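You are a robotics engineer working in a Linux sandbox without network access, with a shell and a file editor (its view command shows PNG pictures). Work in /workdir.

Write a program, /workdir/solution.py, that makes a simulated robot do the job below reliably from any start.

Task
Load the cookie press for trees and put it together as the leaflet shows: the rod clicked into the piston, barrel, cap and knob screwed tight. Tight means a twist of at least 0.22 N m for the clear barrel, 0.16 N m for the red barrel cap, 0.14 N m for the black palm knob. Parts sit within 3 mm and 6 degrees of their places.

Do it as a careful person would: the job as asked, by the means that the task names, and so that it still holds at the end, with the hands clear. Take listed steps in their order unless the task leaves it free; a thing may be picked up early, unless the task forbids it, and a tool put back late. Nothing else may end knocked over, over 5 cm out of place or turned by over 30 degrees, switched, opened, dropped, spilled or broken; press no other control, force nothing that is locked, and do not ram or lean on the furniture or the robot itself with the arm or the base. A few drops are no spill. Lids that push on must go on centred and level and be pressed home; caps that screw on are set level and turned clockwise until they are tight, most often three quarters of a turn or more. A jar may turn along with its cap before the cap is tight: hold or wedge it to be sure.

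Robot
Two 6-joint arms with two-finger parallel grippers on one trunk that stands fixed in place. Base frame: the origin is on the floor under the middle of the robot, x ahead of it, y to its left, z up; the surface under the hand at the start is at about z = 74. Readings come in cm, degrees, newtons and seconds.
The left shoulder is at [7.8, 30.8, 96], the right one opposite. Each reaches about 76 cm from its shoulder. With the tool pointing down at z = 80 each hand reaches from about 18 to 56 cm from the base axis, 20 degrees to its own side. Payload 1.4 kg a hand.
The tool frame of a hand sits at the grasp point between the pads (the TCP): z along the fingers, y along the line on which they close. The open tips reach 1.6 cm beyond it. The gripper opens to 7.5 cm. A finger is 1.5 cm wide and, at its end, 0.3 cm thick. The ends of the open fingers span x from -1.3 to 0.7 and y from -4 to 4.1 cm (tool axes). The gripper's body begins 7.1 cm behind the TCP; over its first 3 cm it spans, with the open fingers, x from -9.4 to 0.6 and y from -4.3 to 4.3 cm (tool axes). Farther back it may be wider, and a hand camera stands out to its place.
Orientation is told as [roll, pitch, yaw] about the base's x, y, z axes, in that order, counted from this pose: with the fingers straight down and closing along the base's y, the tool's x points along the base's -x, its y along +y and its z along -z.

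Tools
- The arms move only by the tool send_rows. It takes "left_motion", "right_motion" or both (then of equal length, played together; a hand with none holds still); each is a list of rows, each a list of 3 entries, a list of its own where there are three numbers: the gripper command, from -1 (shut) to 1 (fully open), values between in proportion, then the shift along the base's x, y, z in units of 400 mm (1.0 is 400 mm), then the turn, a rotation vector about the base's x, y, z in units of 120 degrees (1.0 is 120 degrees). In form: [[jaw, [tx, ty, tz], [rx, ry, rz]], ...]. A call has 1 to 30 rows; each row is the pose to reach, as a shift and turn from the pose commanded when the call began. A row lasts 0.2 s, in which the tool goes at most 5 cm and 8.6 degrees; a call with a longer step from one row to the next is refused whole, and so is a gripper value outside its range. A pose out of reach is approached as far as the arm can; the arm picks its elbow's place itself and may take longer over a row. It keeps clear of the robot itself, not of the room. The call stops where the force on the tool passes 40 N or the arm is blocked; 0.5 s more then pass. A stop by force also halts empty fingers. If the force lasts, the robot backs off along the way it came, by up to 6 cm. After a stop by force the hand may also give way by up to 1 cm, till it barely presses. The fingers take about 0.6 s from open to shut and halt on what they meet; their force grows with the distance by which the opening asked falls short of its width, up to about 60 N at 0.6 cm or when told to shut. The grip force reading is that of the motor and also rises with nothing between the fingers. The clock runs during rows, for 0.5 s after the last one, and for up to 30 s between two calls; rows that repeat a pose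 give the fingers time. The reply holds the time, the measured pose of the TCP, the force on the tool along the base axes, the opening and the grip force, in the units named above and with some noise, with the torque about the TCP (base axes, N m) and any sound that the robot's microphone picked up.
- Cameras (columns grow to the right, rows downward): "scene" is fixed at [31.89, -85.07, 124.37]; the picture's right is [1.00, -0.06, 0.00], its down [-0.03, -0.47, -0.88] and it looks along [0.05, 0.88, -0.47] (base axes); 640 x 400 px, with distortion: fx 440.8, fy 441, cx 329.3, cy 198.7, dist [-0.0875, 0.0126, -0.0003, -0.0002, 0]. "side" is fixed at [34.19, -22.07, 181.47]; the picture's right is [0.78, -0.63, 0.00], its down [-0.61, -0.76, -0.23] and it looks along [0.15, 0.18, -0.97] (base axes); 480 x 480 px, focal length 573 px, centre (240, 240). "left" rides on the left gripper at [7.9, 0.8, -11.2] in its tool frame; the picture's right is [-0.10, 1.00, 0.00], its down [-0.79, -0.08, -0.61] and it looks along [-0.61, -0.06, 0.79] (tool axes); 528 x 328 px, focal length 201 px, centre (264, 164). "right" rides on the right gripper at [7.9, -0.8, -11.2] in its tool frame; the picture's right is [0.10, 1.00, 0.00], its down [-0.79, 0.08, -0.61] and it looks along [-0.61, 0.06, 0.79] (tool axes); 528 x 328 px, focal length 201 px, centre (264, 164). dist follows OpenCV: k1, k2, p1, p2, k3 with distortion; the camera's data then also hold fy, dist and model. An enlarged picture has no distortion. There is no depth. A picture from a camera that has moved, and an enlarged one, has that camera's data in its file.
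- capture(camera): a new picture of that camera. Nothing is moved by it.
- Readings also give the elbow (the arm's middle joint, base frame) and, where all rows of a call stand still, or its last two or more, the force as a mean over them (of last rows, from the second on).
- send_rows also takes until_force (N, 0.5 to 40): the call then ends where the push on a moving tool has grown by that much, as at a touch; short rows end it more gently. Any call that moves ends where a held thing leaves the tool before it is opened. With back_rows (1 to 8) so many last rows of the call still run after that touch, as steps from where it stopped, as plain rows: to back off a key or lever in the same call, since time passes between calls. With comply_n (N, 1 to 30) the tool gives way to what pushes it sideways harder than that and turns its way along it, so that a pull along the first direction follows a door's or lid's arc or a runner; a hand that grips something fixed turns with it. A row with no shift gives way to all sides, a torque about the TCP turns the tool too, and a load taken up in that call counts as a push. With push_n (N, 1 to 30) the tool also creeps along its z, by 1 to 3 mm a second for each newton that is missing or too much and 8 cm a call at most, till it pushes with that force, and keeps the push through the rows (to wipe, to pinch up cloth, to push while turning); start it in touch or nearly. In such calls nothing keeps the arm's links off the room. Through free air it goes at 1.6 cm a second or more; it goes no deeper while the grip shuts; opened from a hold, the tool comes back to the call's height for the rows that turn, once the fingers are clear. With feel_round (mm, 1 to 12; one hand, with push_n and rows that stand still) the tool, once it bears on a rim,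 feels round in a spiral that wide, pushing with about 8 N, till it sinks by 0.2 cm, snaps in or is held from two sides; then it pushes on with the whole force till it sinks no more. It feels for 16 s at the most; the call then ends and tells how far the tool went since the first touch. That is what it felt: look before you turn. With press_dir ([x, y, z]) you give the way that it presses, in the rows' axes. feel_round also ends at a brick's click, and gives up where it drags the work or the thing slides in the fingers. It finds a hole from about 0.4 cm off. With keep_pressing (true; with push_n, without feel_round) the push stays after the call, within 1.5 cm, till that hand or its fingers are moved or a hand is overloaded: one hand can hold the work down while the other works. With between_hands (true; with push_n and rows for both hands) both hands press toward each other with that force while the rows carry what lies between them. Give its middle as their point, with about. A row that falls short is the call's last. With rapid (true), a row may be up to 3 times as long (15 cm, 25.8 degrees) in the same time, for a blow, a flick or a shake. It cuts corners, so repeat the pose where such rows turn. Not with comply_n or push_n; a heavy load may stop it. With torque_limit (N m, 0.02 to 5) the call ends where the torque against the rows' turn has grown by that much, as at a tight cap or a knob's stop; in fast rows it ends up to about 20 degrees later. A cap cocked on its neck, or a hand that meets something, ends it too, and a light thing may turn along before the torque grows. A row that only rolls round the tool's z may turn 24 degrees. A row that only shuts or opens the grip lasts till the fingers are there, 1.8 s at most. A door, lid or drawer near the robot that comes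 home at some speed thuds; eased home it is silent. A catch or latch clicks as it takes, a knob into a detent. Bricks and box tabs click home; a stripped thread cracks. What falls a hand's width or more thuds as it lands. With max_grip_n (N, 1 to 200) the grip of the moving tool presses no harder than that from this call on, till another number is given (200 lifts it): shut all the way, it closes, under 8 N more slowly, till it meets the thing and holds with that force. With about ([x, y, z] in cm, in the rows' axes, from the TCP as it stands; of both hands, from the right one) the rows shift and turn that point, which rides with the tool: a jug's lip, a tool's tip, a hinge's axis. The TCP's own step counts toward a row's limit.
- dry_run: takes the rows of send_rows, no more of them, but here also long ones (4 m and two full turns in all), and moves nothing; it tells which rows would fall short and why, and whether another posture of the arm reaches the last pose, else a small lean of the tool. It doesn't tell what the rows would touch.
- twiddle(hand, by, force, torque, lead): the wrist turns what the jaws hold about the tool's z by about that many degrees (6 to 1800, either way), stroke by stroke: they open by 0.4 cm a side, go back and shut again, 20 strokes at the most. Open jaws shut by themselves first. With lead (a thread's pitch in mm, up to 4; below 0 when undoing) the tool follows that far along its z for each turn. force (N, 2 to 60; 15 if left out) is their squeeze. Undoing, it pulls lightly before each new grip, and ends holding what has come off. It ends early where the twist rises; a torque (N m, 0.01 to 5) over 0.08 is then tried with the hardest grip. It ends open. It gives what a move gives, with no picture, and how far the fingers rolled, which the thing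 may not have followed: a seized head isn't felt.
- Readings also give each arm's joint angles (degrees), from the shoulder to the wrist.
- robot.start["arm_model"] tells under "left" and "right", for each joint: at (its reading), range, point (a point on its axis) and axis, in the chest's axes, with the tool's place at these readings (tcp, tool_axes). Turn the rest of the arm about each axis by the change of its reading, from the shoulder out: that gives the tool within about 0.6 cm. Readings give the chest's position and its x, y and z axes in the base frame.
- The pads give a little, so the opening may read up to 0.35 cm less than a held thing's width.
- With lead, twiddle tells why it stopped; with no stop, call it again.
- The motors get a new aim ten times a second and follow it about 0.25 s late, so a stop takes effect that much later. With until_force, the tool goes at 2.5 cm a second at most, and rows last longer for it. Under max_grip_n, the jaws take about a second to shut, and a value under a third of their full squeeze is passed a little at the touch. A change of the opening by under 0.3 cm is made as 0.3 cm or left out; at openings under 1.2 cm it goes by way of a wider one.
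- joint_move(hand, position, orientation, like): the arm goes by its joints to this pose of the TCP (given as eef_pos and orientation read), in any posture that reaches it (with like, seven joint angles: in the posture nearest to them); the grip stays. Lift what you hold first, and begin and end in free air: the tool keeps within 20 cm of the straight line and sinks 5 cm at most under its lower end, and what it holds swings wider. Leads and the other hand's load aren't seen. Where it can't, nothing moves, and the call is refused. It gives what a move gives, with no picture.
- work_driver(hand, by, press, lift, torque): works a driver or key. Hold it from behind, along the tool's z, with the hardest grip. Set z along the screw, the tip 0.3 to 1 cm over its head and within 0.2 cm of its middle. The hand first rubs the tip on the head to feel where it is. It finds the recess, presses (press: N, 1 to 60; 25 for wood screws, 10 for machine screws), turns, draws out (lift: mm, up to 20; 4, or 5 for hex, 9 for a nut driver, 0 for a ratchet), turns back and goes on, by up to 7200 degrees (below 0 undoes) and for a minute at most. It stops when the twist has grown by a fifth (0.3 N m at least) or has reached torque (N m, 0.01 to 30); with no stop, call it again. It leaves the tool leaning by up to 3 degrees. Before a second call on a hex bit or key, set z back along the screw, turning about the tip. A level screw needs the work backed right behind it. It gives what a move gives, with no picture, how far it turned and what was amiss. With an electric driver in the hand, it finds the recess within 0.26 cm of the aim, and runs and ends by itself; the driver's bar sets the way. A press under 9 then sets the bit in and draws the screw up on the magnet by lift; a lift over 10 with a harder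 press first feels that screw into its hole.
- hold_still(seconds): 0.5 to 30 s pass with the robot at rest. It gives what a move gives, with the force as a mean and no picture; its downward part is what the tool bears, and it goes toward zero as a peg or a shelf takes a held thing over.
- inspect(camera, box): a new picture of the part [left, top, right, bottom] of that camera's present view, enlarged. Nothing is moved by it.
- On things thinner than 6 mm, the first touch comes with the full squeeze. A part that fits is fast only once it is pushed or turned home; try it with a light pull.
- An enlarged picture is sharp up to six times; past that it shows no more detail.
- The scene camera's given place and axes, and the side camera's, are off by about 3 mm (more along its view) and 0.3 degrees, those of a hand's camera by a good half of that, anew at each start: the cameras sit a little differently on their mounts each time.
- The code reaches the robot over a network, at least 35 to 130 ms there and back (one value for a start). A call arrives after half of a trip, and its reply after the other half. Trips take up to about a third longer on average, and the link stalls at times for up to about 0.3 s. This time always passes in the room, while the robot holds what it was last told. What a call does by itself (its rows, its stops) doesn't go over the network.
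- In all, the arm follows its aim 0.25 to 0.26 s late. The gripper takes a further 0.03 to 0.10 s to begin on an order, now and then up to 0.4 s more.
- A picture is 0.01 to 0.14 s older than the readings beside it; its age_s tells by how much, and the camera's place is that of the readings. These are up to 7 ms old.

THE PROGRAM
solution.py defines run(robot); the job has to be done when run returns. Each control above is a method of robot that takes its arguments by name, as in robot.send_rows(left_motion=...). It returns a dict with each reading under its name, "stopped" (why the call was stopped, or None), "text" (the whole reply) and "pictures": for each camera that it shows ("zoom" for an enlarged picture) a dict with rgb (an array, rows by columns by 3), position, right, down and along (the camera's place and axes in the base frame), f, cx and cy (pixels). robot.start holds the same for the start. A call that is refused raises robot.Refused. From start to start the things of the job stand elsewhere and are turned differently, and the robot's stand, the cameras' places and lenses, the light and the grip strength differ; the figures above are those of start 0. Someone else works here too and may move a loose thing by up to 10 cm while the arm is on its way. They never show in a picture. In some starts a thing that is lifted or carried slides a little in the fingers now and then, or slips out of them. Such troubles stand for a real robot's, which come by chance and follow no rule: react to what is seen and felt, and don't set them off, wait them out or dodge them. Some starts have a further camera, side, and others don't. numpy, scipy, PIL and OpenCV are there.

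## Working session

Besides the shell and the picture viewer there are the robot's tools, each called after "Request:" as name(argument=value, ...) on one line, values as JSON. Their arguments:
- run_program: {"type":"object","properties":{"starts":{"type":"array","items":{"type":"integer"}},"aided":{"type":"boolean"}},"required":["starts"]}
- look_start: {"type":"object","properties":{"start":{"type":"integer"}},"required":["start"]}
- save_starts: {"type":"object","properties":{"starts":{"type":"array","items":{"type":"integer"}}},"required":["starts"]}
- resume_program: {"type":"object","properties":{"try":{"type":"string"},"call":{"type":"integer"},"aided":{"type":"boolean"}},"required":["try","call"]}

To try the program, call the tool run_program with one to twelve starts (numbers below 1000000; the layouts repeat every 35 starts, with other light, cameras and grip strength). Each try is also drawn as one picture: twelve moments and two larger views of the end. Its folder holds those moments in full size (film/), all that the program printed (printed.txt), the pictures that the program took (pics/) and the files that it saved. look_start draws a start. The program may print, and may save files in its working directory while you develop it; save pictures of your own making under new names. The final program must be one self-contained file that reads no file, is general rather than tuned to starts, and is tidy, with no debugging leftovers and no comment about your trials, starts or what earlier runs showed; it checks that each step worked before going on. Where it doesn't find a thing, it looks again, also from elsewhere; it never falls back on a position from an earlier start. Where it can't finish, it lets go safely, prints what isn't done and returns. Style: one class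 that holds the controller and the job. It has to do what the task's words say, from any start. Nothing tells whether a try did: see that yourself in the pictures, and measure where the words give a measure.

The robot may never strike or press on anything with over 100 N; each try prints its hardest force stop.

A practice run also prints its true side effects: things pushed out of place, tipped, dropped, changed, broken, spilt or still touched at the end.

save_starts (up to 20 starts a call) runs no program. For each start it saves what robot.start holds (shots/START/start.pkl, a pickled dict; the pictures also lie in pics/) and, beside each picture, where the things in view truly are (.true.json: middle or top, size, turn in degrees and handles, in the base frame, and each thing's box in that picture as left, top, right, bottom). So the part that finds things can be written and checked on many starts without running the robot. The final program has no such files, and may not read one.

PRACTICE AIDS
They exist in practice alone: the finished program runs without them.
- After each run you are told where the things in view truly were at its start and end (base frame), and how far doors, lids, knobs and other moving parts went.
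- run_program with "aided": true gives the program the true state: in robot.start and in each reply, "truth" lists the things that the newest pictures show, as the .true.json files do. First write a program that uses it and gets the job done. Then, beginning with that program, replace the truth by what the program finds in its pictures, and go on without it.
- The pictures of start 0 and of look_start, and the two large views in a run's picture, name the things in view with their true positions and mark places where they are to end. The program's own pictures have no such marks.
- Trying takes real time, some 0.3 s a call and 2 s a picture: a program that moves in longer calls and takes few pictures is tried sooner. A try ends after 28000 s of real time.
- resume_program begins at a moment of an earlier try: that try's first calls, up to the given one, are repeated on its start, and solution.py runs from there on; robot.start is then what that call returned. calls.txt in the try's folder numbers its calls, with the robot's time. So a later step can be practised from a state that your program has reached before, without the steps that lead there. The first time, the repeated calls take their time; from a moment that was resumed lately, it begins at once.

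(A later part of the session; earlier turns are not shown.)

```bash
cd /workdir; wc -l src/*; cat ed.py; cat build.py; cat src/p6_grasp.py
```

```text
   368 src/p1_head.py
   315 src/p2_fit.py
   189 src/p3_space.py
   325 src/p4_core.py
    96 src/p5a_route.py
   176 src/p5b_find.py
   318 src/p6_grasp.py
   543 src/p7_job.py
  2330 total
def sub(f,a,b,n=1):
    f='/workdir/src/'+{1:'p1_head',2:'p2_fit',3:'p3_space',4:'p4_core',5:'p5a_route',55:'p5b_find',6:'p6_grasp',7:'p7_job'}[f]+'.py'
    s=open(f).read(); assert s.count(a)>=1,(f,a); assert n!=1 or s.count(a)==1,('many',f,a); open(f,'w').write(s.replace(a,b))
def method(f,name,new):
    import re
    f='/workdir/src/'+{1:'p1_head',2:'p2_fit',3:'p3_space',4:'p4_core',5:'p5a_route',55:'p5b_find',6:'p6_grasp',7:'p7_job'}[f]+'.py'
    s=open(f).read(); m=re.search(r'^( *)def %s\(.*\n(?:(?:\1 .*)?\n)*'%name,s,re.M); assert m,name
    body=m[0]; tail=body[len(body.rstrip('\n')):]
    open(f,'w').write(s[:m.start()]+(new.strip('\n')+tail if new else '')+s[m.end():])
import glob,sys
open('/workdir/press.py','w').write(''.join(open(f).read() for f in sorted(glob.glob('/workdir/src/p*.py'))))

    # ---- taking and setting down

    def merits(self, hand, pose, grip, opening, rise, ignore):
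        """How well the hand can come down by the rise to each spin of a grip on a part."""
        p, R = spun(pose, grip, SPINS)
        raised = grounding(p, R, opening)
        stages = [joint_readings(self.arms[hand], p + np.outer(raised, UP) + share * rise * way_out(R), R)
                  for share in (0, 0.4, 1)]
        leeway = np.min([self.leeway(hand, *stage) for stage in stages], 0)
        merit, usable = np.full(len(SPINS), -np.inf), np.flatnonzero(leeway > 3)
        if len(usable):
            spheres, ignore = hand_spheres(opening), [other_hand(hand), *ignore]
            gap = np.min([self.clearance(hand, angles[usable], spheres, ignore) for angles, _ in stages], 0)
            merit[usable] = (np.where(gap > 0.1, 2 * np.sqrt(np.clip(gap, 0, 2.5)), -np.inf)
                             + np.minimum(leeway[usable], 20) / 10
                             - abs(stages[0][0][usable, 4:]).sum(1) / 3)
        return merit - 4 * raised + self.variety * self.random.standard_normal(len(SPINS))

    def stance(self, hand, pose, hold, opening, rise, ignore):
        """The merit of the best way to have a part at this pose with this hold, and the tool's
        pose in the part's frame for it."""
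        merit = self.merits(hand, pose, invert(hold), opening, rise, ignore)
        return merit.max(), turned(invert(hold), np.zeros(3), turn(SPINS[merit.argmax()] * UP))

    def choose(self, name, pose, choices, goals, width=None):
        """The best hand and hold to take a part from this pose to one of the goals, or None.
        A goal is a pose, the rise above it that is needed, and the parts to be ignored there."""
        width, plans = width or FITS[name].width, []
        ends = [pose, upended(SHAPES[name], pose)][:1 + FITS[name].two_way]
        if name == "barrel":
            ends = [end for end in ends if end[1][:, 2] @ self.barrel_top > -0.3]
        near = self.stack(name) + ["holder"] * (name == "rod")
        opening = min(width + 2, FULL_OPENING)
        for hand, arm in self.arms.items():
            for rank, hold in enumerate(choices if arm.held in (None, name) else ()):
                takes = [self.stance(hand, end, hold, opening, 5, near) + (end,) for end in ends]
                merit, grip, end = max(takes, key=lambda take: take[0])
                for goal in goals if merit > -np.inf else ():
                    there = self.stance(hand, goal[0], hold, width + 1, goal[1], [name] + goal[2])[0]
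                    plans.append(Record(merit=merit + there - 0.3 * rank, hand=hand, grip=grip,
                                        pose=end, width=width, opening=opening, near=near, goal=goal))
        return best(plans)

    def check(self, camera, *names, needed=False):
        """Makes sure that a loose part or a stack is still about where it was, and measures it.
        Unless that is needed, it may be out of sight."""
        seen = self.verify([camera, "scene"], names)
        if seen is False or needed and not seen:
            self.lose(self.root(names[0]))
            raise Trouble(f"the {names[0]} is not where it was")

    def check_load(self, hand):
        """Measures how the held part sits in the fingers, in which it may have slid."""
        name = self.arms[hand].held
        for doubt in (0.04, 0.5):
            self.loosen(name, [doubt, 0.02, doubt, 0.005, doubt / 3, 0.005])
            if any([self.look(hand, part) for part in self.stack(name)]):
                break
        else:
            raise Trouble(f"the {name} is not seen in the {hand} hand")
        if name == "rod":
            self.mind_slide(hand)

    def mind_slide(self, hand):
        """A rod that has slid down along itself shows that only by its ends, so these are sought."""
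        view, choices = self.close_up(hand, "rod"), []
        (p, R), relation = self.pose("rod"), self.relation("rod", hand + " camera")
        prior = relation @ self.cov @ relation.T + np.pad(np.outer(R[:, 2], R[:, 2]) * 0.1 ** 2, (0, 3))
        for slide in np.arange(0, 3, 0.25) if view else ():
            pose = p - slide * R[:, 2], R
            fit = fit_outline(view, ROD_ENDS, pose, prior, lambda points: self.hidden(view.pose[0], points, "rod"))
            if fit:
                choices.append(Record(merit=fit.support - 0.15 * (slide > 0), support=fit.support,
                                      pose=nudged(pose, fit.motion)))
        found = best(choices)
        if found and found.support > 0.65 and (p - found.pose[0]) @ R[:, 2] > 0.25:
            self.add("rod", hand, compose(invert(self.pose(hand)), found.pose), [0.15, 0.05, 0.1, 0.01, 0.02, 0.01])
            self.look(hand, "rod")

    def clasp(self, hand, width, squeeze):
        """Shuts the fingers on something that should be so wide."""
        arm = self.arms[hand]
        self.set_jaw(hand, 0, squeeze)
        if abs(arm.opening - width) > 0.45:
            raise Trouble(f"the {hand} hand shut to {arm.opening} cm instead of {width}")
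        arm.width = arm.opening

    def take(self, name, plan):
        """Picks a part up as planned, looking at it anew on the way down."""
        hand, frame = plan.hand, self.frames[name]
        frame.pose = plan.pose

        def above(rise):
            pose = compose(self.pose(name), plan.grip)
            return shifted(pose, rise * way_out(pose[1]) + grounding(*pose, plan.opening) * UP)

        self.park(other_hand(hand))
        self.set_jaw(hand, plan.opening)
        self.travel(hand, above(5))
        self.scan(hand)
        if self.frames[name] is not frame or not frame.shape:
            raise Trouble(f"the {name} has been moved")
        self.check(hand, name, needed=True)
        self.look("scene", name)
        if name == "rod" and name in self.fallen and self.pose(name)[1][2, 2] < 0.8 and self.mind_stub():
            return
        if self.clearance(hand, self.line(hand, above(5), above(0)), self.carried(hand), plan.near).min() < -0.3:
            raise Trouble(f"something is in the way to the {name}")
        self.glide(hand, above(1.2))
        self.check(hand, name)
        self.glide(hand, above(0), 0.6)
        self.settle(hand, above(0), 0.15, 1.5 if name in ("disc", "piston", "cap") else 0.5)
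        if grounding(*above(-0.1), plan.opening) > 0.09:
            self.push(hand, 3)
        self.clasp(hand, plan.width, FITS[name].squeeze)
        self.relax(hand)
        self.lift(hand, name, 5)
        if name == "rod":
            self.retreat(hand)

    def lift(self, hand, name, rise):
        """Lifts a part or a stack that the fingers have shut on."""
        self.attach(name, hand)
        self.arms[hand].held = name
        self.loosen(name, [0.1, 0.15, 0.1, 2 * DEG, 2 * DEG, 2 * DEG])
        self.shift(hand, rise * UP)
        self.check_load(hand)

    def let_go(self, hand, margin=1.2):
        """Opens the fingers by the margin; what they held stays where it is."""
        arm = self.arms[hand]
        self.relax(hand)
        if arm.held:
            self.attach(arm.held, None)
            self.loosen(arm.held, [0.15, 0.15, 0.1, DEG, DEG, DEG])
            arm.held = None
        self.set_jaw(hand, arm.opening + margin)

    def holding(self, hand, point, axis=UP):
        """The tool's pose that puts the held part's foot at the point, with its axis as given."""
        p, R = self.pose(self.arms[hand].held)
        return shifted(turned(self.pose(hand), p, swing(R[:, 2], axis)), point - p)

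    def bring(self, hand, goal, rise, ignore):
        """Carries the held part to so high above the goal."""
        arm = self.arms[hand]
        merit, grip = self.stance(hand, goal, self.frames[arm.held].pose, arm.width + 1, rise, ignore)
        if merit == -np.inf:
            raise Trouble(f"the {hand} hand can't bring the {arm.held} to its place")
        self.travel(hand, shifted(compose(goal, grip), rise * UP))
        self.check_load(hand)

    def lower(self, hand, goal):
        """Lowers the held part onto the table at the goal, and lets it go."""
        arm, name, axis = self.arms[hand], self.arms[hand].held, goal[1][:, 2]
        self.glide(hand, self.holding(hand, goal[0] + 0.8 * UP, axis))
        self.check_load(hand)
        for _ in range(6):
            self.glide(hand, self.holding(hand, goal[0] - 0.25 * UP, axis), 0.4)
            if arm.force[2] > 1.5:
                break
        self.let_go(hand, 2)
        self.add(name, None, (np.r_[self.pose(name)[0][:2], goal[0][2]], goal[1]),
                 [0.3, 0.3, 0.03, 0.004, 0.004, 0.06 * (abs(axis[2]) < 0.5)])

    def set_down(self, hand, goal):
        """Carries the held part to a goal on the table and leaves it there."""
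        name = self.arms[hand].held
        self.bring(hand, shifted(goal, 0.5 * UP), 3, [])
        self.lower(hand, goal)
        if name == "barrel" and self.barrel_top.any():
            self.barrel_top = goal[1][:, 2]
        self.retreat(hand)
        self.check(hand, *self.stack(name))

    def layovers(self, name):
        """Poses in which a part can rest on the free table."""
        shape, poses = SHAPES[name], []
        for spot in self.free_spots(name, 8):
            poses += [(spot, np.eye(3))] * (name != "rod")
            for axis in heading(np.arange(0, 360, 45) * DEG) if name in ("barrel", "rod") else ():
                poses.append((spot + shape.radius * UP - axis * shape.height / 2, along(axis)))
        return [pose for pose in poses
                if self.gap_at(body_spheres(shape, pose)[:, :3], self.stack(name)).min() > 1.5]

    def onward(self, name, pose, goal):
        """The merit of the best way on from a layover to the goal."""
        top, self.barrel_top = self.barrel_top, pose[1][:, 2] * self.barrel_top.any()
        plan = self.choose(name, pose, FITS[name].good, [goal])
        self.barrel_top = top
        return plan.merit if plan else -np.inf

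    def serves(self, hand, goal):
        """Whether the part sits in the fingers in a way in which it can be brought to the goal."""
        arm = self.arms[hand]
        shape, hold = SHAPES[arm.held], self.frames[arm.held].pose
        slid = holds(10, 0.5, 0, 15, 30, -20) if arm.held == "rod" else []
        return (any(np.linalg.norm(middle(shape, hold) - middle(shape, good)) < 1.5
                    and angle_between(hold[1][:, 2], good[1][:, 2]) < 20 * DEG
                    for good in FITS[arm.held].good + slid)
                and self.stance(hand, goal[0], hold, arm.width + 1, *goal[1:])[0] > -np.inf)

    def put_aside(self, hand, goal=None):
        """Sets the held part down, where it can be taken on to a goal with a better hold or by the other hand."""
        arm, plans = self.arms[hand], []
        for pose in self.layovers(arm.held):
            merit = self.stance(hand, shifted(pose, 0.5 * UP), self.frames[arm.held].pose, arm.width + 2, 3, [])[0]
            if merit > -np.inf:
                onward = max(self.onward(arm.held, pose, goal), -20) if goal else 0
                plans.append(Record(merit=merit + onward, pose=pose))
        if not plans:
            raise Trouble(f"the {hand} hand can't set the {arm.held} down")
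        self.set_down(hand, best(plans).pose)

    def rollings(self, name):
        """Ways to lay the shut fingers over a lying part, by some overlap, and roll it towards their arm."""
        shape, pose = SHAPES[name], self.pose(name)
        for hand, overlap, end in product(HANDS, (1, 2, 3, 4), (pose, upended(shape, pose))):
            hold = np.array([shape.radius + 0.7, -shape.height / 2, TIP - overlap]), turn([-90 * DEG, 0, 0])
            p, R = spun(end, invert(hold), SPINS)
            merit = self.merits(hand, end, invert(hold), 0, 3, [name])
            merit[(R[:, 2, 0] > -0.75) | (R[:, 2, 2] > -0.25)] = -np.inf
            k = merit.argmax()
            back = -unit(R[k, :, 2] * [1, 1, 0] + 1e-9)
            rolled = body_spheres(shape, shifted(pose, (overlap + 1.5) * back))[:, :3]
            if self.gap_at(rolled, [name]).min() > 0.5 and np.linalg.norm(p[k] - self.arms[hand].foot) > 50:
                yield Record(merit=merit[k] + overlap, hand=hand, grip=compose(invert(pose), (p[k], R[k])),
                             stroke=(2 * overlap + 2.5) * back - overlap * R[k, 2, 2] * UP,
                             roll=(overlap + 1.3) * back)

    def roll_closer(self, name):
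        """Rolls a thick part that lies out of reach a little way in. False if that can't be done."""
        plan = SHAPES[name].radius > 2 and abs(self.pose(name)[1][2, 2]) < 0.5 and best(self.rollings(name))
        if not plan:
            return False
        hand, arm = plan.hand, self.arms[plan.hand]
        self.park(other_hand(hand))
        self.set_jaw(hand, 0, 8)
        self.travel(hand, shifted(compose(self.pose(name), plan.grip), 3 * UP))
        self.check(hand, name, needed=True)
        start = compose(self.pose(name), plan.grip)
        self.settle(hand, start, 0.3)
        path = pressing(arm, self.line(hand, start, shifted(start, plan.stroke)), -4 * UP)
        self.follow(hand, np.vstack([arm.aim, path]), 0.5)
        self.relax(hand)
        self.shift(hand, 4 * UP)
        self.add(name, None, shifted(self.pose(name), plan.roll), [1, 1, 0.03, 0.05, 0.05, 0.1])
        self.check(hand, name)
        return True

    def removal(self, name, place):
        """A plan to carry a loose part, or the press as far as it is built, well away from a place."""
        stack, choices, width = self.stack(name), FITS[name].spare, FITS[name].width
        for handle, height in (("barrel", 7.5), ("cap", 0.6)):
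            if handle != name and handle in stack:
                choices, width = holds(self.height(handle, name) + height, 0.3, 70, 62), FITS[handle].width
        plans = (self.choose(name, self.pose(name), choices, [(pose, 3, stack)], width)
                 for pose in self.layovers(name) if np.linalg.norm((pose[0] - place)[:2]) > 12)
        return next(filter(None, plans), None)

    def make_way(self, name):
        """Carries off the part that most hinders the hands from taking this one."""
        place = middle(SHAPES[name], self.pose(name))
        room = {other: min(distance(bulk(SHAPES[part], self.pose(part)), place + rise * UP) - rise / 2
                           for part in self.stack(other) for rise in (0, 8))
                for other in self.parts() if other in FITS and other == self.root(other) not in (name, "rod")}
        for other in sorted(room, key=room.get):
            plan = room[other] < 7 and self.removal(other, place)
            if plan:
                self.take(other, plan)
                self.set_down(plan.hand, plan.goal[0])
                self.site = self.pose("ring")[0] if other == "ring" else self.site
                raise Trouble(f"the {other} was in the way to the {name}")
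        self.lose(name)
        raise Trouble(f"no hand can take the {name}")

    def turn_over(self, name):
        """Takes a part that lies upside down with the hand leaning one way, leans the hand the other
        way and lets the part topple onto its foot. Where there is no room, it is moved first."""
        shape = SHAPES[name]
        band = shape.profile[shape.profile[:, 0] > shape.radius - 0.09].mean(0)
        leaning = [along(axis) for axis in unit(heading(SPINS[::4]) + 0.62 * UP)]
        for tilts, turns, height in (((130, 137, 145), leaning, 7.5), ((130, 137, 145), leaning, 9),
                                     ((180, 165, 150, 195), [TOOL_DOWN], shape.height + 1)):
            goals = [((spot + height * UP - band[1] * R[:, 2], R), 0, [])
                     for spot in self.free_spots(name, 2) for R in turns]
            plan = self.choose(name, self.pose(name), holds(band[1], 0.6, *tilts), goals, 2 * band[0])
            if plan:
                self.take(name, plan)
                self.bring(plan.hand, *plan.goal)
                self.let_go(plan.hand, 2.5)
                self.lose(name)
                return self.park(plan.hand)
        self.lose(name)
        raise Trouble(f"no hand can turn the {name} over")

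    def fetch(self, name, goal):
        """Gets a part into a hand that can take it to the goal, if need be by way of the table."""
        for _ in range(7):
            hand = self.root(name)
            if hand in HANDS and self.serves(hand, goal):
                return hand
            if hand in HANDS:
                self.put_aside(hand, goal)
                continue
            self.find(name)
            if self.pose(name)[1][2, 2] < -0.5 and name in self.fallen and not FITS[name].two_way:
                self.turn_over(name)
                continue
            plan = self.choose(name, self.pose(name), FITS[name].good, [goal]) or self.choose(
                name, self.pose(name), FITS[name].spare,
                [(pose, 3, []) for pose in self.layovers(name) if self.onward(name, pose, goal) > -np.inf])
            if plan:
                self.take(name, plan)
            elif not self.roll_closer(name):
                self.make_way(name)
        raise Trouble(f"the {name} can't be got into a hand")
```

```bash
cd /workdir; cat src/p4_core.py; sed -n 255,330p runs/055_start52/log.txt | cut -c1-220
```

```text
# ---------------------------------------------------------------- the controller and the job

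class CookiePress:
    """Finds the parts, keeps track of them and puts the press together with both arms."""

    def __init__(self, robot):
        self.robot = robot
        self.cov = np.zeros((0, 0))
        self.table = np.zeros(GRID.shape[:2], bool)
        self.fallen, self.last_seen = set(), {}
        self.unproven = {}  # things that have been seen from one place only, and that place
        self.random, self.variety = np.random.default_rng(0), 0  # to plan otherwise after a failure
        self.barrel_top = np.zeros(3)  # the way its upper end points, once that has been felt
        self.site, self.turns_left = None, {}
        self.arms, self.frames = {}, {}
        for hand in HANDS:
            arm = arm_geometry(robot.start["arm_model"][hand], robot.start["chest position"])
            arm.error, arm.slot = ARM_TYPICAL.copy(), self.new_slot(ARM_SPREAD)
            arm.angles, arm.jaw, arm.held = None, 1.0, None
            self.arms[hand] = arm
        self.note(robot.start)
        for arm in self.arms.values():
            arm.aim = arm.angles
        for camera, picture in robot.start["pictures"].items():
            view = as_view(picture)
            if camera in HANDS:
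                mount = compose(invert(self.arms[camera].read), view.pose)
                self.add(camera + " camera", camera, mount, [0.18] * 3 + [0.2 * DEG] * 3)
            else:
                self.add(camera + " camera", None, view.pose, [0.4] * 3 + [0.3 * DEG] * 3)
            frame = self.frames[camera + " camera"]
            frame.mount, frame.view = frame.pose, view

    # ---- the filter

    def new_slot(self, spread):
        size = len(self.cov)
        self.cov = np.pad(self.cov, (0, len(spread)))
        self.cov[size:, size:] = np.diag(np.square(spread))
        return slice(size, len(self.cov))

    def add(self, name, parent, pose, spread):
        """Starts to track a frame afresh; its pose and spread are given in its parent's frame."""
        slot = self.frames[name].slot if name in self.frames else self.new_slot(spread)
        self.cov[slot], self.cov[:, slot] = 0, 0
        self.frames[name] = Record(parent=parent, pose=pose, slot=slot, shape=SHAPES.get(name))
        self.loosen(name, spread)

    def forget(self, name):
        """Stops tracking a thing."""
        self.attach(name, None)
        self.frames[name].shape = None

    def lose(self, name):
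        """A thing is no longer where it was thought to be, but it is likely to be near."""
        if name not in self.unproven:
            self.last_seen[name] = self.pose(name)[0]
        self.forget(name)

    def loosen(self, name, spread):
        slot = self.frames[name].slot
        self.cov[slot, slot] += np.diag(np.square(spread))

    def locate(self, name):
        """A frame's pose in the room, and how small changes of the filter's state move it."""
        jacobian = np.zeros((6, len(self.cov)))
        if name is None:
            return (np.zeros(3), np.eye(3)), jacobian
        if name in HANDS:
            arm = self.arms[name]
            pose, jacobian[:, arm.slot] = true_tool(arm, arm.angles)
            return pose, jacobian
        frame = self.frames[name]
        base, jacobian = self.locate(frame.parent)
        pose = compose(base, frame.pose)
        jacobian = lever(pose[0] - base[0]) @ jacobian
        jacobian[:, frame.slot] += both(base[1])
        return pose, jacobian

    def pose(self, name):
        return self.locate(name)[0]

    def root(self, name):
        """The part at the bottom of a part's stack, or the hand that holds that stack."""
        parent = self.frames[name].parent if name in self.frames else None
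        return self.root(parent) if parent else name

    def bottom(self, name):
        """The part at the bottom of a part's stack."""
        parent = self.frames[name].parent
        return self.bottom(parent) if parent in SHAPES else name

    def relation(self, name, other):
        """How the filter's state moves a frame against another one, in the room's axes."""
        (pose, jacobian), (base, base_jacobian) = self.locate(name), self.locate(other)
        return jacobian - lever(pose[0] - base[0]) @ base_jacobian

    def attach(self, name, parent):
        """From now on the frame moves with this parent."""
        frame, base = self.frames[name], self.pose(parent)
        change = np.eye(len(self.cov))
        change[frame.slot] = both(base[1].T) @ self.relation(name, parent)
        frame.pose, frame.parent = compose(invert(base), self.pose(name)), parent
        self.cov = change @ self.cov @ change.T

    def correct(self, rows, values, noise):
        """Takes in the measurement that rows times the state's error comes to these values."""
        gain = np.linalg.solve(rows @ self.cov @ rows.T + noise, rows @ self.cov).T
        self.cov = self.cov - gain @ rows @ self.cov
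        self.cov = (self.cov + self.cov.T) / 2
        change = gain @ values
        for arm in self.arms.values():
            arm.error += change[arm.slot]
        for frame in self.frames.values():
            frame.pose = nudged(frame.pose, change[frame.slot])

    def note(self, reply):
        """Keeps a reply's readings; the play in an arm that has moved is partly new."""
        self.reading = reply
        for hand, arm in self.arms.items():
            R = Rotation.from_euler("xyz", reply[hand + "_orientation"], degrees=True).as_matrix()
            arm.read = np.array(reply[hand + "_eef_pos"], float), R @ TOOL_DOWN
            arm.opening = reply[hand + "_gripper_width"]
            arm.force = np.array(reply[hand + "_contact_force"], float)
            arm.torque = np.array(reply[hand + "_wrist_torque"], float)
            angles, before = solve_joints(arm, *arm.read)[0], arm.angles
            moved = 0 if before is None else abs(angles - before).max()
            if moved > 0.15 * DEG:
                play = arm.slot.start + np.arange(12, 18)
                kept = 0.92 * np.exp(-moved / (20 * DEG))
                arm.error[12:18] *= kept
                self.cov[play] *= kept
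                self.cov[:, play] *= kept
                self.cov[play, play] += (1 - kept ** 2) * PLAY ** 2
            arm.angles = angles

    # ---- looking

    def parts(self):
        """The things whose places are known."""
        return [name for name, frame in self.frames.items() if frame.shape
                and (self.root(name) in HANDS or self.frames[self.root(name)].shape)]

    def stack(self, name):
        """A part and all that is joined to it."""
        return [other for other in self.parts() if self.root(other) == self.root(name)]

    def hidden(self, eye, points, name):
        """Which points other parts or the robot hide from the eye."""
        covered = pierced(TRUNK_BLOCK, points, eye)
        for other in self.parts():
            if other != name:
                p, R = self.pose(other)
                covered |= blocked(SHAPES[other], (points - p) @ R, (eye - p) @ R)
        for hand, arm in self.arms.items():
            p, R = self.pose(hand)
            local, local_eye = (points - p) @ R, (eye - p) @ R
            covered |= pierced(PALM, local, local_eye) | pierced(WRIST, local, local_eye)
            for mirror in ([1, 1, 1], [1, -1, 1]):
                inner = [0, arm.opening / 2, 0]
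                covered |= pierced(FINGER, local * mirror - inner, local_eye * mirror - inner)
            joints = linkage(arm, arm.angles).points
            covered |= grazed(np.linspace(joints[:4], joints[1:5], 7).reshape(-1, 3), 4.5, points, eye)
        return covered

    def snap(self, camera, edges=None):
        """A new picture, whole or of a window, placed where its camera truly is."""
        if edges is None:
            picture = self.robot.capture(camera=camera)["pictures"][camera]
        else:
            picture = self.robot.inspect(camera=camera, box=edges)["pictures"]["zoom"]
        view = as_view(picture)
        view.camera = camera + " camera"
        if camera in HANDS:
            read = compose(view.pose, invert(self.frames[view.camera].mount))
            self.arms[camera].angles = solve_joints(self.arms[camera], *read)[0]
        view.pose = self.pose(view.camera)
        return view

    def close_up(self, camera, name):
        """An enlarged picture of a part, or None if too little of it is in sight."""
        view, pose = self.frames[camera + " camera"].view, self.pose(name)
        view.pose = self.pose(camera + " camera")
        edges = visible_outline(view, SHAPES[name], pose,
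                                lambda points: self.hidden(view.pose[0], points, name), 120)
        if edges.share < 0.35:
            return None
        relation, model = self.relation(name, camera + " camera"), edge_model(view, edges, pose)
        motion = model.motion[..., :6] @ relation
        margin = 2 + 2.5 * np.sqrt(dot(motion @ self.cov, motion).mean(0))
        return self.snap(camera, window(view, model.pixels, margin))

    def fit(self, view, name):
        """How well a thing fits a picture near its expected place; None if it is out of sight."""
        view.pose, relation = self.pose(view.camera), self.relation(name, view.camera)
        return fit_outline(view, SHAPES[name], self.pose(name), relation @ self.cov @ relation.T,
                           lambda points: self.hidden(view.pose[0], points, name))

    def measure(self, view, name):
        """Corrects the filter by a thing in a picture. False if the picture does not show it
        where it should, None if it is out of sight."""
        fit = self.fit(view, name)
        if fit is None:
            return None
        if fit.support < 0.43 + fit.surprise / 100 + fit.doubt / 20 or name == "disc" and fit.match < 0.2:
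            return False
        eye, root = view.pose[0], self.root(name)
        rows, values, noise = as_measurement(fit, self.pose(name)[0] - eye)
        self.correct(rows @ self.relation(name, view.camera), values, noise)
        if np.linalg.norm(self.unproven.get(root, eye) - eye) > 5:
            del self.unproven[root]
        return True

    def look(self, camera, name):
        view = self.close_up(camera, name)
        return view and self.measure(view, name)

    # ---- moving

    def play(self, hand, poses, start, **options):
        """Sends tool poses, as the arm reads them, as rows counted from the start pose.
        False if the arm is stopped or falls short."""
        arm = self.arms[hand]
        while poses:
            rows = []
            for p, R in poses[:30]:
                shift, spin = (p - start[0]) / 40, turn_vector(R @ start[1].T) / (120 * DEG)
                if np.linalg.norm(spin) > 1.4:
                    break
                rows.append([float(arm.jaw), shift.tolist(), spin.tolist()])
            self.note(self.robot.send_rows(**{hand + "_motion": rows}, **options))
            done = self.mind_aim(hand, [start] + poses[:len(rows)])
            self.mind_load(hand)
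            if not done:
                return False
            start, poses = poses[len(rows) - 1], poses[len(rows):]
        return True

    def mind_aim(self, hand, poses):
        """Keeps account of where the arm is told to be. False if it has not got through the poses."""
        arm, start, end = self.arms[hand], poses[0], poses[-1]
        short = re.search(r"out of reach.*?row (\d+).*?short by ([\d.]+) cm", self.reading["text"])
        if short:
            before, end = poses[int(short[1]) - 1:int(short[1]) + 1]
            end = blend(end, before, min(float(short[2]) / np.linalg.norm(end[0] - before[0] + 1e-6), 1))
        told = linkage(arm, arm.aim)
        arm.aim = solve_joints(arm, told.p + end[0] - start[0], end[1] @ start[1].T @ told.R)[0]
        if self.reading["stopped"]:
            arm.aim = arm.angles
        give = pressing(arm, arm.angles, -UP) - arm.angles
        if (arm.aim - arm.angles) @ (give / GIVE) / (give @ (give / GIVE)) > arm.force[2] + 12:
            arm.aim = arm.angles + arm.force[2] * give  # an overload has made the robot give up its push
        return not (short or self.reading["stopped"])

    def mind_load(self, hand):
        """Notices when a part has left the fingers."""
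        arm = self.arms[hand]
        if arm.held and self.reading["stopped"]:
            self.note(self.robot.hold_still(seconds=1))
        if arm.held and arm.opening < 0.75 * arm.width:
            name, arm.held = arm.held, None
            self.lose(name)
            self.fallen.add(name)
            raise Trouble(f"the {name} slipped out of the {hand} hand")

    def follow(self, hand, path, pace, **options):
        """Goes through closely spaced joint readings by about pace cm a row. False if stopped."""
        arm = self.arms[hand]
        chain = linkage(arm, path)
        start = chain.p[0], chain.R[0]
        turns = np.linalg.norm(turn_vector(chain.R[1:] @ chain.R[:-1].transpose(0, 2, 1)), axis=1)
        steps = np.maximum(np.linalg.norm(np.diff(chain.p, axis=0), axis=1) / pace, turns / (7.5 * DEG))
        progress = np.r_[0, np.cumsum(steps + 1e-9)]
        rows = np.arange(int(progress[-1] + 2.5))
        speed = np.minimum(np.minimum(rows + 1, rows[::-1] + 1) / 2.2, 1)
        marks = np.cumsum(speed) / speed.sum() * progress[-1]
        chain = linkage(arm, np.stack([np.interp(marks, progress, a) for a in path.T], 1))
        return self.play(hand, list(zip(chain.p, chain.R)), start, **options)

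    def line(self, hand, start, goal, count=12):
        """Joint readings along the straight way between two true poses."""
        p, R = zip(*(blend(start, goal, share) for share in np.linspace(0, 1, count)))
        return within_reach(self.arms[hand], np.array(p), np.array(R))

    def glide(self, hand, goal, pace=2.0, **options):
        return self.follow(hand, self.line(hand, self.pose(hand), goal), pace, **options)

    def shift(self, hand, by, pace=2.0, **options):
        return self.glide(hand, shifted(self.pose(hand), by), pace, **options)

    def settle(self, hand, goal, tolerance, vertical=0.4):
        """Works against the joints' friction till the tool is at the goal, or above it if it bears
        on something. Its height counts less."""
        for _ in range(10):
            miss = goal[0] - self.pose(hand)[0]
            if self.arms[hand].force[2] > 5:
                goal = shifted(goal, (0.1 - miss[2]) * UP)
                self.relax(hand)
            elif np.linalg.norm(miss * [1, 1, vertical]) < tolerance:
                break
            self.glide(hand, goal)

    def relax(self, hand):
        """Takes back whatever the arm has been told beyond the place where it is."""
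        arm = self.arms[hand]
        if arm.force[2] > 12:
            self.play(hand, [arm.read], arm.read)
        for limit in (0.8, 1.5, 1.5):
            before, slack = arm.angles, arm.angles - arm.aim
            if abs(slack).max() > limit * DEG:
                self.follow(hand, np.linspace(arm.aim, before, 6), 2.5)
                if (arm.angles - before) @ slack > 0.7 * slack @ slack:
                    arm.aim = arm.angles  # the arm has come along, so it was not pressing

    def push(self, hand, force):
        """Presses straight down with about this force until the hand is relaxed."""
        arm = self.arms[hand]
        return self.follow(hand, np.linspace(arm.aim, pressing(arm, arm.angles, -force * UP), 6), 1.5)

    def set_jaw(self, hand, opening, force=None):
        """Opens or shuts the fingers where the hand stands."""
        arm = self.arms[hand]
        arm.jaw = 2 * min(opening, FULL_OPENING) / FULL_OPENING - 1
        self.play(hand, [arm.read] * 2, arm.read, **({"max_grip_n": force} if force else {}))
SOUNDED barrel c[28.75 -4.54 81.63] tilt 0.3 true [29.1, -4.8, 81.6] tilt 0 yaw 7.0 ring c[28.94 -3.25 75.35] tilt 0.3 true [29.3, -3.5, 75.3] tilt 0 yaw 156.0
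#150 t181 send l n3 j-1.00 d[ 0.01 -0.11  1.32]  p [28.18, -4.79, 85.47] F [1.6, -1.7, -1.4] T [-0.06, 0.03, -0.01] w 5.03 g 32.1  
  @151 scene barrel sup 0.76 sur 1 m1.0 sh0.7 d[ 0.05 -0.07  0.01] r[-0.26 -0.13 -0.07] barrel c[28.39 -4.16 82.18] tilt 1.4 true [28.7, -4.4, 82.1] tilt 2 yaw 7.0 0.09s
#152 t183 send l n3 j-1.00 d[0.53 0.98 0.36]  p [28.79, -4.06, 85.95] F [0.6, -1.5, 0.1] T [0.03, 0.03, 0.05] w 5.03 g 32.2  
  @153 left  barrel sup 0.89 sur 0 m1.0 sh0.8 d[0. 0. 0.] r[0.09 0.04 0.  ] barrel c[28.98 -3.6  82.72] tilt 0.6 true [29.2, -3.8, 82.6] tilt 1 yaw 7.0 0.09s
  @154 left  ring sup 0.62 sur 2 m1.0 sh0.7 d[ 0.09 -0.09  0.07] r[-0.36 -0.12 -0.05] ring c[28.95 -3.25 75.35] tilt 0.2 true [29.3, -3.5, 75.3] tilt 0 yaw 156.0 0.07s
  @155 scene barrel sup 0.75 sur 4 m1.0 sh0.7 d[-0.04 -0.07 -0.  ] r[-0.45  0.02 -0.06] barrel c[28.89 -3.56 82.64] tilt 0.5 true [29.2, -3.8, 82.6] tilt 1 yaw 7.0 0.08s
  @156 scene ring sup 0.88 sur 1 m1.0 sh0.8 d[ 0.01 -0.02 -0.  ] r[-0.05 -0.04  0.  ] ring c[28.93 -3.28 75.35] tilt 0.2 true [29.3, -3.5, 75.3] tilt 0 yaw 156.0 0.07s
#157 t184 send l n2 j-1.00 d[ 0.07  0.31 -0.5 ]  p [28.88, -3.7, 85.67] F [1.3, -0.5, -0.8] T [0.04, -0.01, 0.01] w 5.03 g 31.9  
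#158 t186 send l n2 j-1.00 d[-0.1  -0.19 -0.14]  p [28.81, -3.82, 85.5] F [0.4, -1.5, -2.3] T [-0.03, -0.05, 0.02] w 5.03 g 31.6  
  @159 left  barrel sup 0.87 sur 0 m1.0 sh0.8 d[0.   0.01 0.01] r[0.18 0.03 0.01] barrel c[28.88 -3.37 82.23] tilt 0.2 true [29.4, -3.5, 82.2] tilt 0 yaw 7.0 0.08s
  @160 left  ring sup 0.63 sur 5 m1.0 sh0.7 d[-0.22 -0.07  0.02] r[-0.09  0.12 -0.15] ring c[28.88 -3.3  75.36] tilt 0.1 true [29.3, -3.5, 75.3] tilt 0 yaw 156.0 0.08s
  @161 scene barrel sup 0.67 sur 15 m1.0 sh0.7 d[ 0.05 -0.05  0.06] r[-1.01  0.14 -0.06] barrel c[29.03 -3.27 82.19] tilt 0.3 true [29.4, -3.5, 82.2] tilt 0 yaw 7.0 0.08s
  @162 scene ring sup 0.86 sur 1 m1.0 sh0.8 d[0.02 0.02 0.  ] r[-0.01 -0.01  0.  ] ring c[28.94 -3.31 75.36] tilt 0.1 true [29.3, -3.5, 75.3] tilt 0 yaw 156.0 0.07s
#163 t187 send l n2 j-1.00 d[-0.09 -0.07 -0.07]  p [28.76, -3.87, 85.48] F [0.4, -0.5, -0.9] T [-0.01, -0.03, 0.02] w 5.03 g 31.4  
#164 t188 send l n2 j-1.00 d[-0.16 -0.16  0.01]  p [28.62, -4.01, 85.47] F [-0.4, 0.3, -0.5] T [0.02, -0.01, -0.02] w 5.03 g 32.1  
#165 t190 send l n4 j-1.00 d[-0.02 -0.02 -0.93]  p [28.79, -4.22, 84.96] F [2.3, -1.1, -0.5] T [0.1, 0.0, 0.0] w 5.03 g 32.0  
#166 t191 send l n3 j-1.00 d[-0.17  0.19 -0.42]  p [28.67, -4.36, 84.91] F [0.2, 0.4, 1.9] T [0.03, 0.06, -0.03] w 5.03 g 32.2  
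#167 t192 send l n3 j-1.00 d[-0.05  0.33 -0.37]  p [28.71, -4.31, 84.88] F [1.1, 0.8, 4.4] T [0.07, 0.12, -0.01] w 5.03 g 31.6  
WIGGLE barrel h 2.43
#168 t193 send l n3 j-1.00 d[-0.69  1.12 -1.11]  p [28.67, -4.27, 84.79] F [-0.1, -0.3, 4.8] T [-0.12, 0.11, -0.02] w 5.03 g 31.8  
#169 t196 send l n9 j-1.00 d[0. 0. 0.]  p [28.67, -4.31, 84.8] F [0.7, 0.0, 4.6] T [-0.03, 0.12, 0.01] w 5.03 g 32.1  
#170 t200 send l n20 j-1.00 d[0. 0. 0.]  p [28.68, -4.31, 84.79] F [0.3, 0.1, 5.0] T [-0.04, 0.09, -0.06] w 5.03 g 32.2  
#171 t202 send l n3 j-1.00 d[ 0.91 -1.62  1.84]  p [28.72, -4.37, 84.91] F [-0.1, 1.1, 0.2] T [-0.02, -0.01, -0.05] w 5.03 g 32.0  
WIGGLED True h 2.46
#172 t203 send l n3 j-1.00 d[-0.08  0.34 -0.37]  p [28.72, -4.36, 84.91] F [0.2, -0.2, 1.0] T [0.03, 0.13, 0.01] w 5.03 g 32.2  
#173 t204 send l n3 j-1.00 d[-0.07  0.33 -0.37]  p [28.74, -4.3, 84.85] F [1.1, 0.5, 3.5] T [0.01, 0.15, 0.01] w 5.03 g 31.9  
#174 t205 send l n3 j-1.00 d[-0.09  0.27 -0.31]  p [28.71, -4.3, 84.83] F [0.7, 0.3, 3.0] T [0.01, 0.12, 0.02] w 5.03 g 32.5  
#175 t206 send l n3 j-1.00 d[-0.05  0.27 -0.3 ]  p [28.7, -4.33, 84.8] F [-2.4, 2.3, 3.6] T [-0.1, 0.14, 0.02] w 5.03 g 32.0  
#176 t208 send l n3 j-1.00 d[-0.04  0.3  -0.27]  p [28.77, -4.29, 84.77] F [-0.8, 0.2, 4.2] T [-0.07, 0.13, 0.0] w 5.03 g 31.5  
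#177 t209 send l n3 j-1.00 d[-1.02  0.95 -1.21]  p [28.65, -4.31, 84.74] F [3.2, -0.7, 6.3] T [-0.09, 0.13, -0.05] w 5.03 g 32.2  
STALE left [-1.31  2.47 -2.78] [ 3.2 -0.7  6.3]
#178 t210 send l n4 j-1.00 d[ 1.31 -2.47  2.78]  p [28.7, -4.41, 84.91] F [-1.0, 1.6, -0.1] T [-0.03, -0.01, -0.01] w 5.03 g 31.5  
WIGGLE barrel h 2.47
#179 t212 send l n4 j-1.00 d[-0.87  1.51 -1.75]  p [28.67, -4.34, 84.78] F [-2.5, 1.1, 2.3] T [-0.19, 0.05, -0.01] w 5.03 g 32.0  
STALE left [-0.89  1.54 -1.79] [-2.5  1.1  2.3]
#180 t214 send l n9 j-1.00 d[0. 0. 0.]  p [28.71, -4.35, 84.79] F [-0.5, -0.2, 4.2] T [-0.08, 0.06, -0.02] w 5.03 g 32.2  
#181 t219 send l n20 j-1.00 d[0. 0. 0.]  p [28.71, -4.34, 84.78] F [0.1, 0.6, 5.4] T [-0.04, 0.01, -0.01] w 5.03 g 31.8  
#182 t225 send l n29 j-1.00 d[0. 0. 0.]  p [28.66, -4.28, 84.79] F [1.0, 0.7, 5.3] T [0.01, -0.05, -0.01] w 5.03 g 32.2  
#183 t226 send l n3 j-1.00 d[ 0.88 -1.48  1.8 ]  p [28.63, -4.39, 84.9] F [0.3, 0.7, 1.0] T [0.02, 0.06, -0.03] w 5.03 g 31.8  
WIGGLED False h 2.46
  @184 left  barrel sup 0.84 sur 1 m1.0 sh0.8 d[-0.01 -0.03 -0.01] r[ 0.49 -0.05  0.01] barrel c[28.81 -3.85 81.58] tilt 0.2 true [29.3, -4.0, 81.6] tilt 0 yaw 6.0 0.08s
  @185 left  ring sup 0.64 sur 3 m1.0 sh0.7 d[-0.22 -0.06 -0.02] r[-0.03  0.06 -0.23] ring c[28.91 -3.32 75.37] tilt 0.1 true [29.2, -3.6, 75.3] tilt 0 yaw 157.0 0.07s
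  @186 scene barrel sup 0.72 sur 5 m1.0 sh0.7 d[-0.05 -0.01  0.04] r[-0.48  0.04 -0.07] barrel c[28.93 -3.78 81.62] tilt 0.4 true [29.3, -4.0, 81.6] tilt 0 yaw 6.0 0.10s
  @187 scene ring sup 0.86 sur 3 m1.0 sh0.4 d[-0.01 -0.07 -0.01] r[0.07 0.   0.  ] ring c[28.85 -3.39 75.36] tilt 0.1 true [29.2, -3.6, 75.3] tilt 0 yaw 157.0 0.06s
ENDS h 2.57 barrel c[28.93 -3.8  81.63] tilt 0.4 true [29.3, -4.0, 81.6] tilt 0 yaw 6.0
#188 t228 send l n2 j0.87 d[0. 0. 0.]  p [28.64, -4.34, 84.85] F [0.3, 0.8, -0.2] T [-0.02, 0.0, 0.02] w 7.0 g 0.0  
#189 t232 send l n5 j0.87 d[0.04 0.01 5.64]  p [28.57, -4.27, 90.1] F [0.2, 0.9, 0.2] T [-0.06, 0.0, 0.01] w 7.0 g 0.0  
#190 t233 send l n2 j0.88 d[0. 0. 0.]  p [28.58, -4.26, 90.09] F [0.6, 0.6, -0.7] T [-0.06, 0.03, -0.04] w 7.0 g 0.1  
#191 t236 send l n14 j0.88 d[ 0.04 -0.26 -0.11]  p [28.78, -4.61, 90.44] F [2.2, -2.6, 0.9] T [-0.01, 0.06, 0.0] w 7.0 g 0.1  
  @192 left  barrel sup 0.41 sur 3 m0.9 sh1.0 REJECT d[-0.05  0.03  0.35] r[-0.32 -0.12 -0.02] barrel c[28.86 -3.39 81.18] tilt 0.1 true [29.6, -3.2, 81.3] tilt 10 yaw 3.0 0.10s
  @193 left  barrel sup 0.45 sur 10 m0.9 sh1.0 REJECT d[-0.11  0.13  0.41] r[-2.56  1.48 -0.07] barrel c[28.86 -3.39 81.18] tilt 0.1 true [29.6, -3.2, 81.3] tilt 10 yaw 3.0 0.09s
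  @194 scene barrel sup 0.56 sur 16 m1.0 sh0.7 REJECT d[0.06 0.52 0.05] r[-0.02  3.66 -5.44] barrel c[28.86 -3.39 81.18] tilt 0.1 true [29.6, -3.2, 81.3] tilt 10 yaw 3.0 0.10s
  @195 left  barrel sup 0.63 sur 28 m1.0 sh1.0 REJECT d[-0.12  0.13  0.59] r[-6.19  3.3  -4.4 ] barrel c[28.86 -3.39 81.18] tilt 0.1 true [29.6, -3.2, 81.3] tilt 10 yaw 3.0 0.09s
  @196 scene barrel sup 0.75 sur 19 m1.0 sh0.7 REJECT d[-0.13  0.38  0.08] r[-1.17  6.19  1.47] barrel c[28.86 -3.39 81.18] tilt 0.1 true [29.6, -3.2, 81.3] tilt 10 yaw 3.0 0.10s
FORGET ring lose
TROUBLE the barrel is not where it was | check:1520 < come_round:2074 < screw_on:2239
#197 t238 send r n2 j1.00 d[0. 0. 0.]  p [26.55, -38.64, 106.57] F [0.3, -0.6, -0.3] T [0.01, 0.0, 0.0] w 7.45 g 0.1  
#198 t240 send l n2 j1.00 d[0. 0. 0.]  p [28.77, -4.59, 90.42] F [1.1, 0.9, -0.5] T [0.0, 0.03, 0.0] w 7.51 g 0.1  
  @199 left  holder sup 0.94 sur 0 m1.0 sh1.0 d[ 0.02 -0.04 -0.  ] r[-0.07  0.03  0.02] holder c[ 49.64 -11.8   75.5 ] tilt 0.1 0.08s
  @199 left  collar sup 0.91 sur 0 m1.0 sh1.0 d[-0.02 -0.01 -0.  ] r[-0.01 -0.02  0.01] collar c[ 41.32 -11.71  75.23] tilt 0.1 true [41.7, -12.0, 75.2] tilt 0 yaw 115.0 0.03s
  @199 left  piston sup 0.80 sur 1 m0.9 sh1.0 d[ 0.    0.01 -0.01] r[ 0.01 -0.04 -0.06] piston c[38.13  5.23 75.11] tilt 0.2 true [38.5, 4.9, 75.1] tilt 0 yaw -62.0 0.08s
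  @199 left  knob sup 0.71 sur 1 m0.5 sh1.0 d[-0.04  0.01 -0.  ] r[ 0.04 -0.03 -0.05] knob c[33.2  -9.2  75.41] tilt 0.2 true [33.6, -9.5, 75.4] tilt 0 yaw -134.0 0.03s
  @199 left  cap sup 0.84 sur 0 m0.9 sh0.6 d[ 0.01  0.04 -0.  ] r[ 0.07 -0.04  0.02] cap c[27.25  5.74 75.06] tilt 0.1 true [27.5, 5.4, 75.0] tilt 0 yaw 48.0 0.06s
  @199 left  dough sup 0.98 sur 1 m1.0 sh0.4 d[-0.04 -0.02 -0.05] r[-0.09  0.02  0.09] dough c[43.9  20.02 77.8 ] tilt 0.1 true [44.2, 19.8, 77.8] tilt 0 yaw 131.0 0.02s
  @199 left  rod sup 0.51 sur 1 m1.0 sh0.4 d[ 0.01  0.   -0.  ] r[ 0.04 -0.02 -0.03] rod c[ 49.64 -11.79  80.06] tilt 0.1 true [50.0, -12.0, 80.1] tilt 0 yaw -90.0 0.03s
  @200 left  ring sup 0.72 sur 2 m1.0 sh0.6 d[-0.17 -0.31  0.03] r[-0.04  0.05 -0.  ] ring c[28.85 -3.31 75.31] tilt 0.0 true [29.2, -3.6, 75.3] tilt 0 yaw 157.0 0.08s
  @201 scene ring sup 0.91 sur 1 m1.0 sh0.6 d[ 0.   -0.01  0.  ] r[ 0.06  0.06 -0.01] ring c[28.85 -3.32 75.31] tilt 0.1 true [29.2, -3.6, 75.3] tilt 0 yaw 157.0 0.07s
  @202 scene barrel sup 0.42 sur 9 m1.0 sh0.8 REJECT d[0.04 0.02 0.37] r[-0.28  1.13 -1.34] barrel c[28.85 -3.32 81.13] tilt 0.1 true [29.6, -3.2, 81.3] tilt 10 yaw 3.0 0.10s
  @203 left  barrel sup 0.42 sur 4 m0.9 sh1.0 REJECT d[-0.    0.01  0.38] r[-0.3  -0.02 -0.01] barrel c[28.85 -3.32 81.13] tilt 0.1 true [29.6, -3.2, 81.3] tilt 10 yaw 3.0 0.10s
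  @204 scene barrel sup 0.43 sur 13 m1.0 sh0.8 REJECT d[0.05 0.01 0.36] r[0.13 1.54 1.  ] barrel c[28.85 -3.32 81.13] tilt 0.1 true [29.6, -3.2, 81.3] tilt 10 yaw 3.0 0.11s
FORGET barrel lose
  @205 left  collar sup 0.92 sur 0 m1.0 sh1.0 d[-0. -0. -0.] r[-0.01 -0.03 -0.  ] collar c[ 41.33 -11.72  75.23] tilt 0.1 true [41.7, -12.0, 75.2] tilt 0 yaw 115.0 0.03s
  @205 left  holder sup 0.94 sur 0 m1.0 sh1.0 d[ 0.01  0.   -0.  ] r[-0.01  0.03  0.03] holder c[ 49.67 -11.8   75.5 ] tilt 0.1 0.03s
  @205 left  piston sup 0.81 sur 1 m0.9 sh1.0 d[ 0.01  0.   -0.01] r[ 0.   -0.04 -0.07] piston c[38.15  5.23 75.1 ] tilt 0.2 true [38.5, 4.9, 75.1] tilt 0 yaw -62.0 0.03s
  @205 left  knob sup 0.70 sur 1 m0.5 sh1.0 d[ 0.   -0.02 -0.01] r[ 0.02 -0.02 -0.01] knob c[33.2  -9.21 75.41] tilt 0.1 true [33.6, -9.5, 75.4] tilt 0 yaw -134.0 0.03s
```

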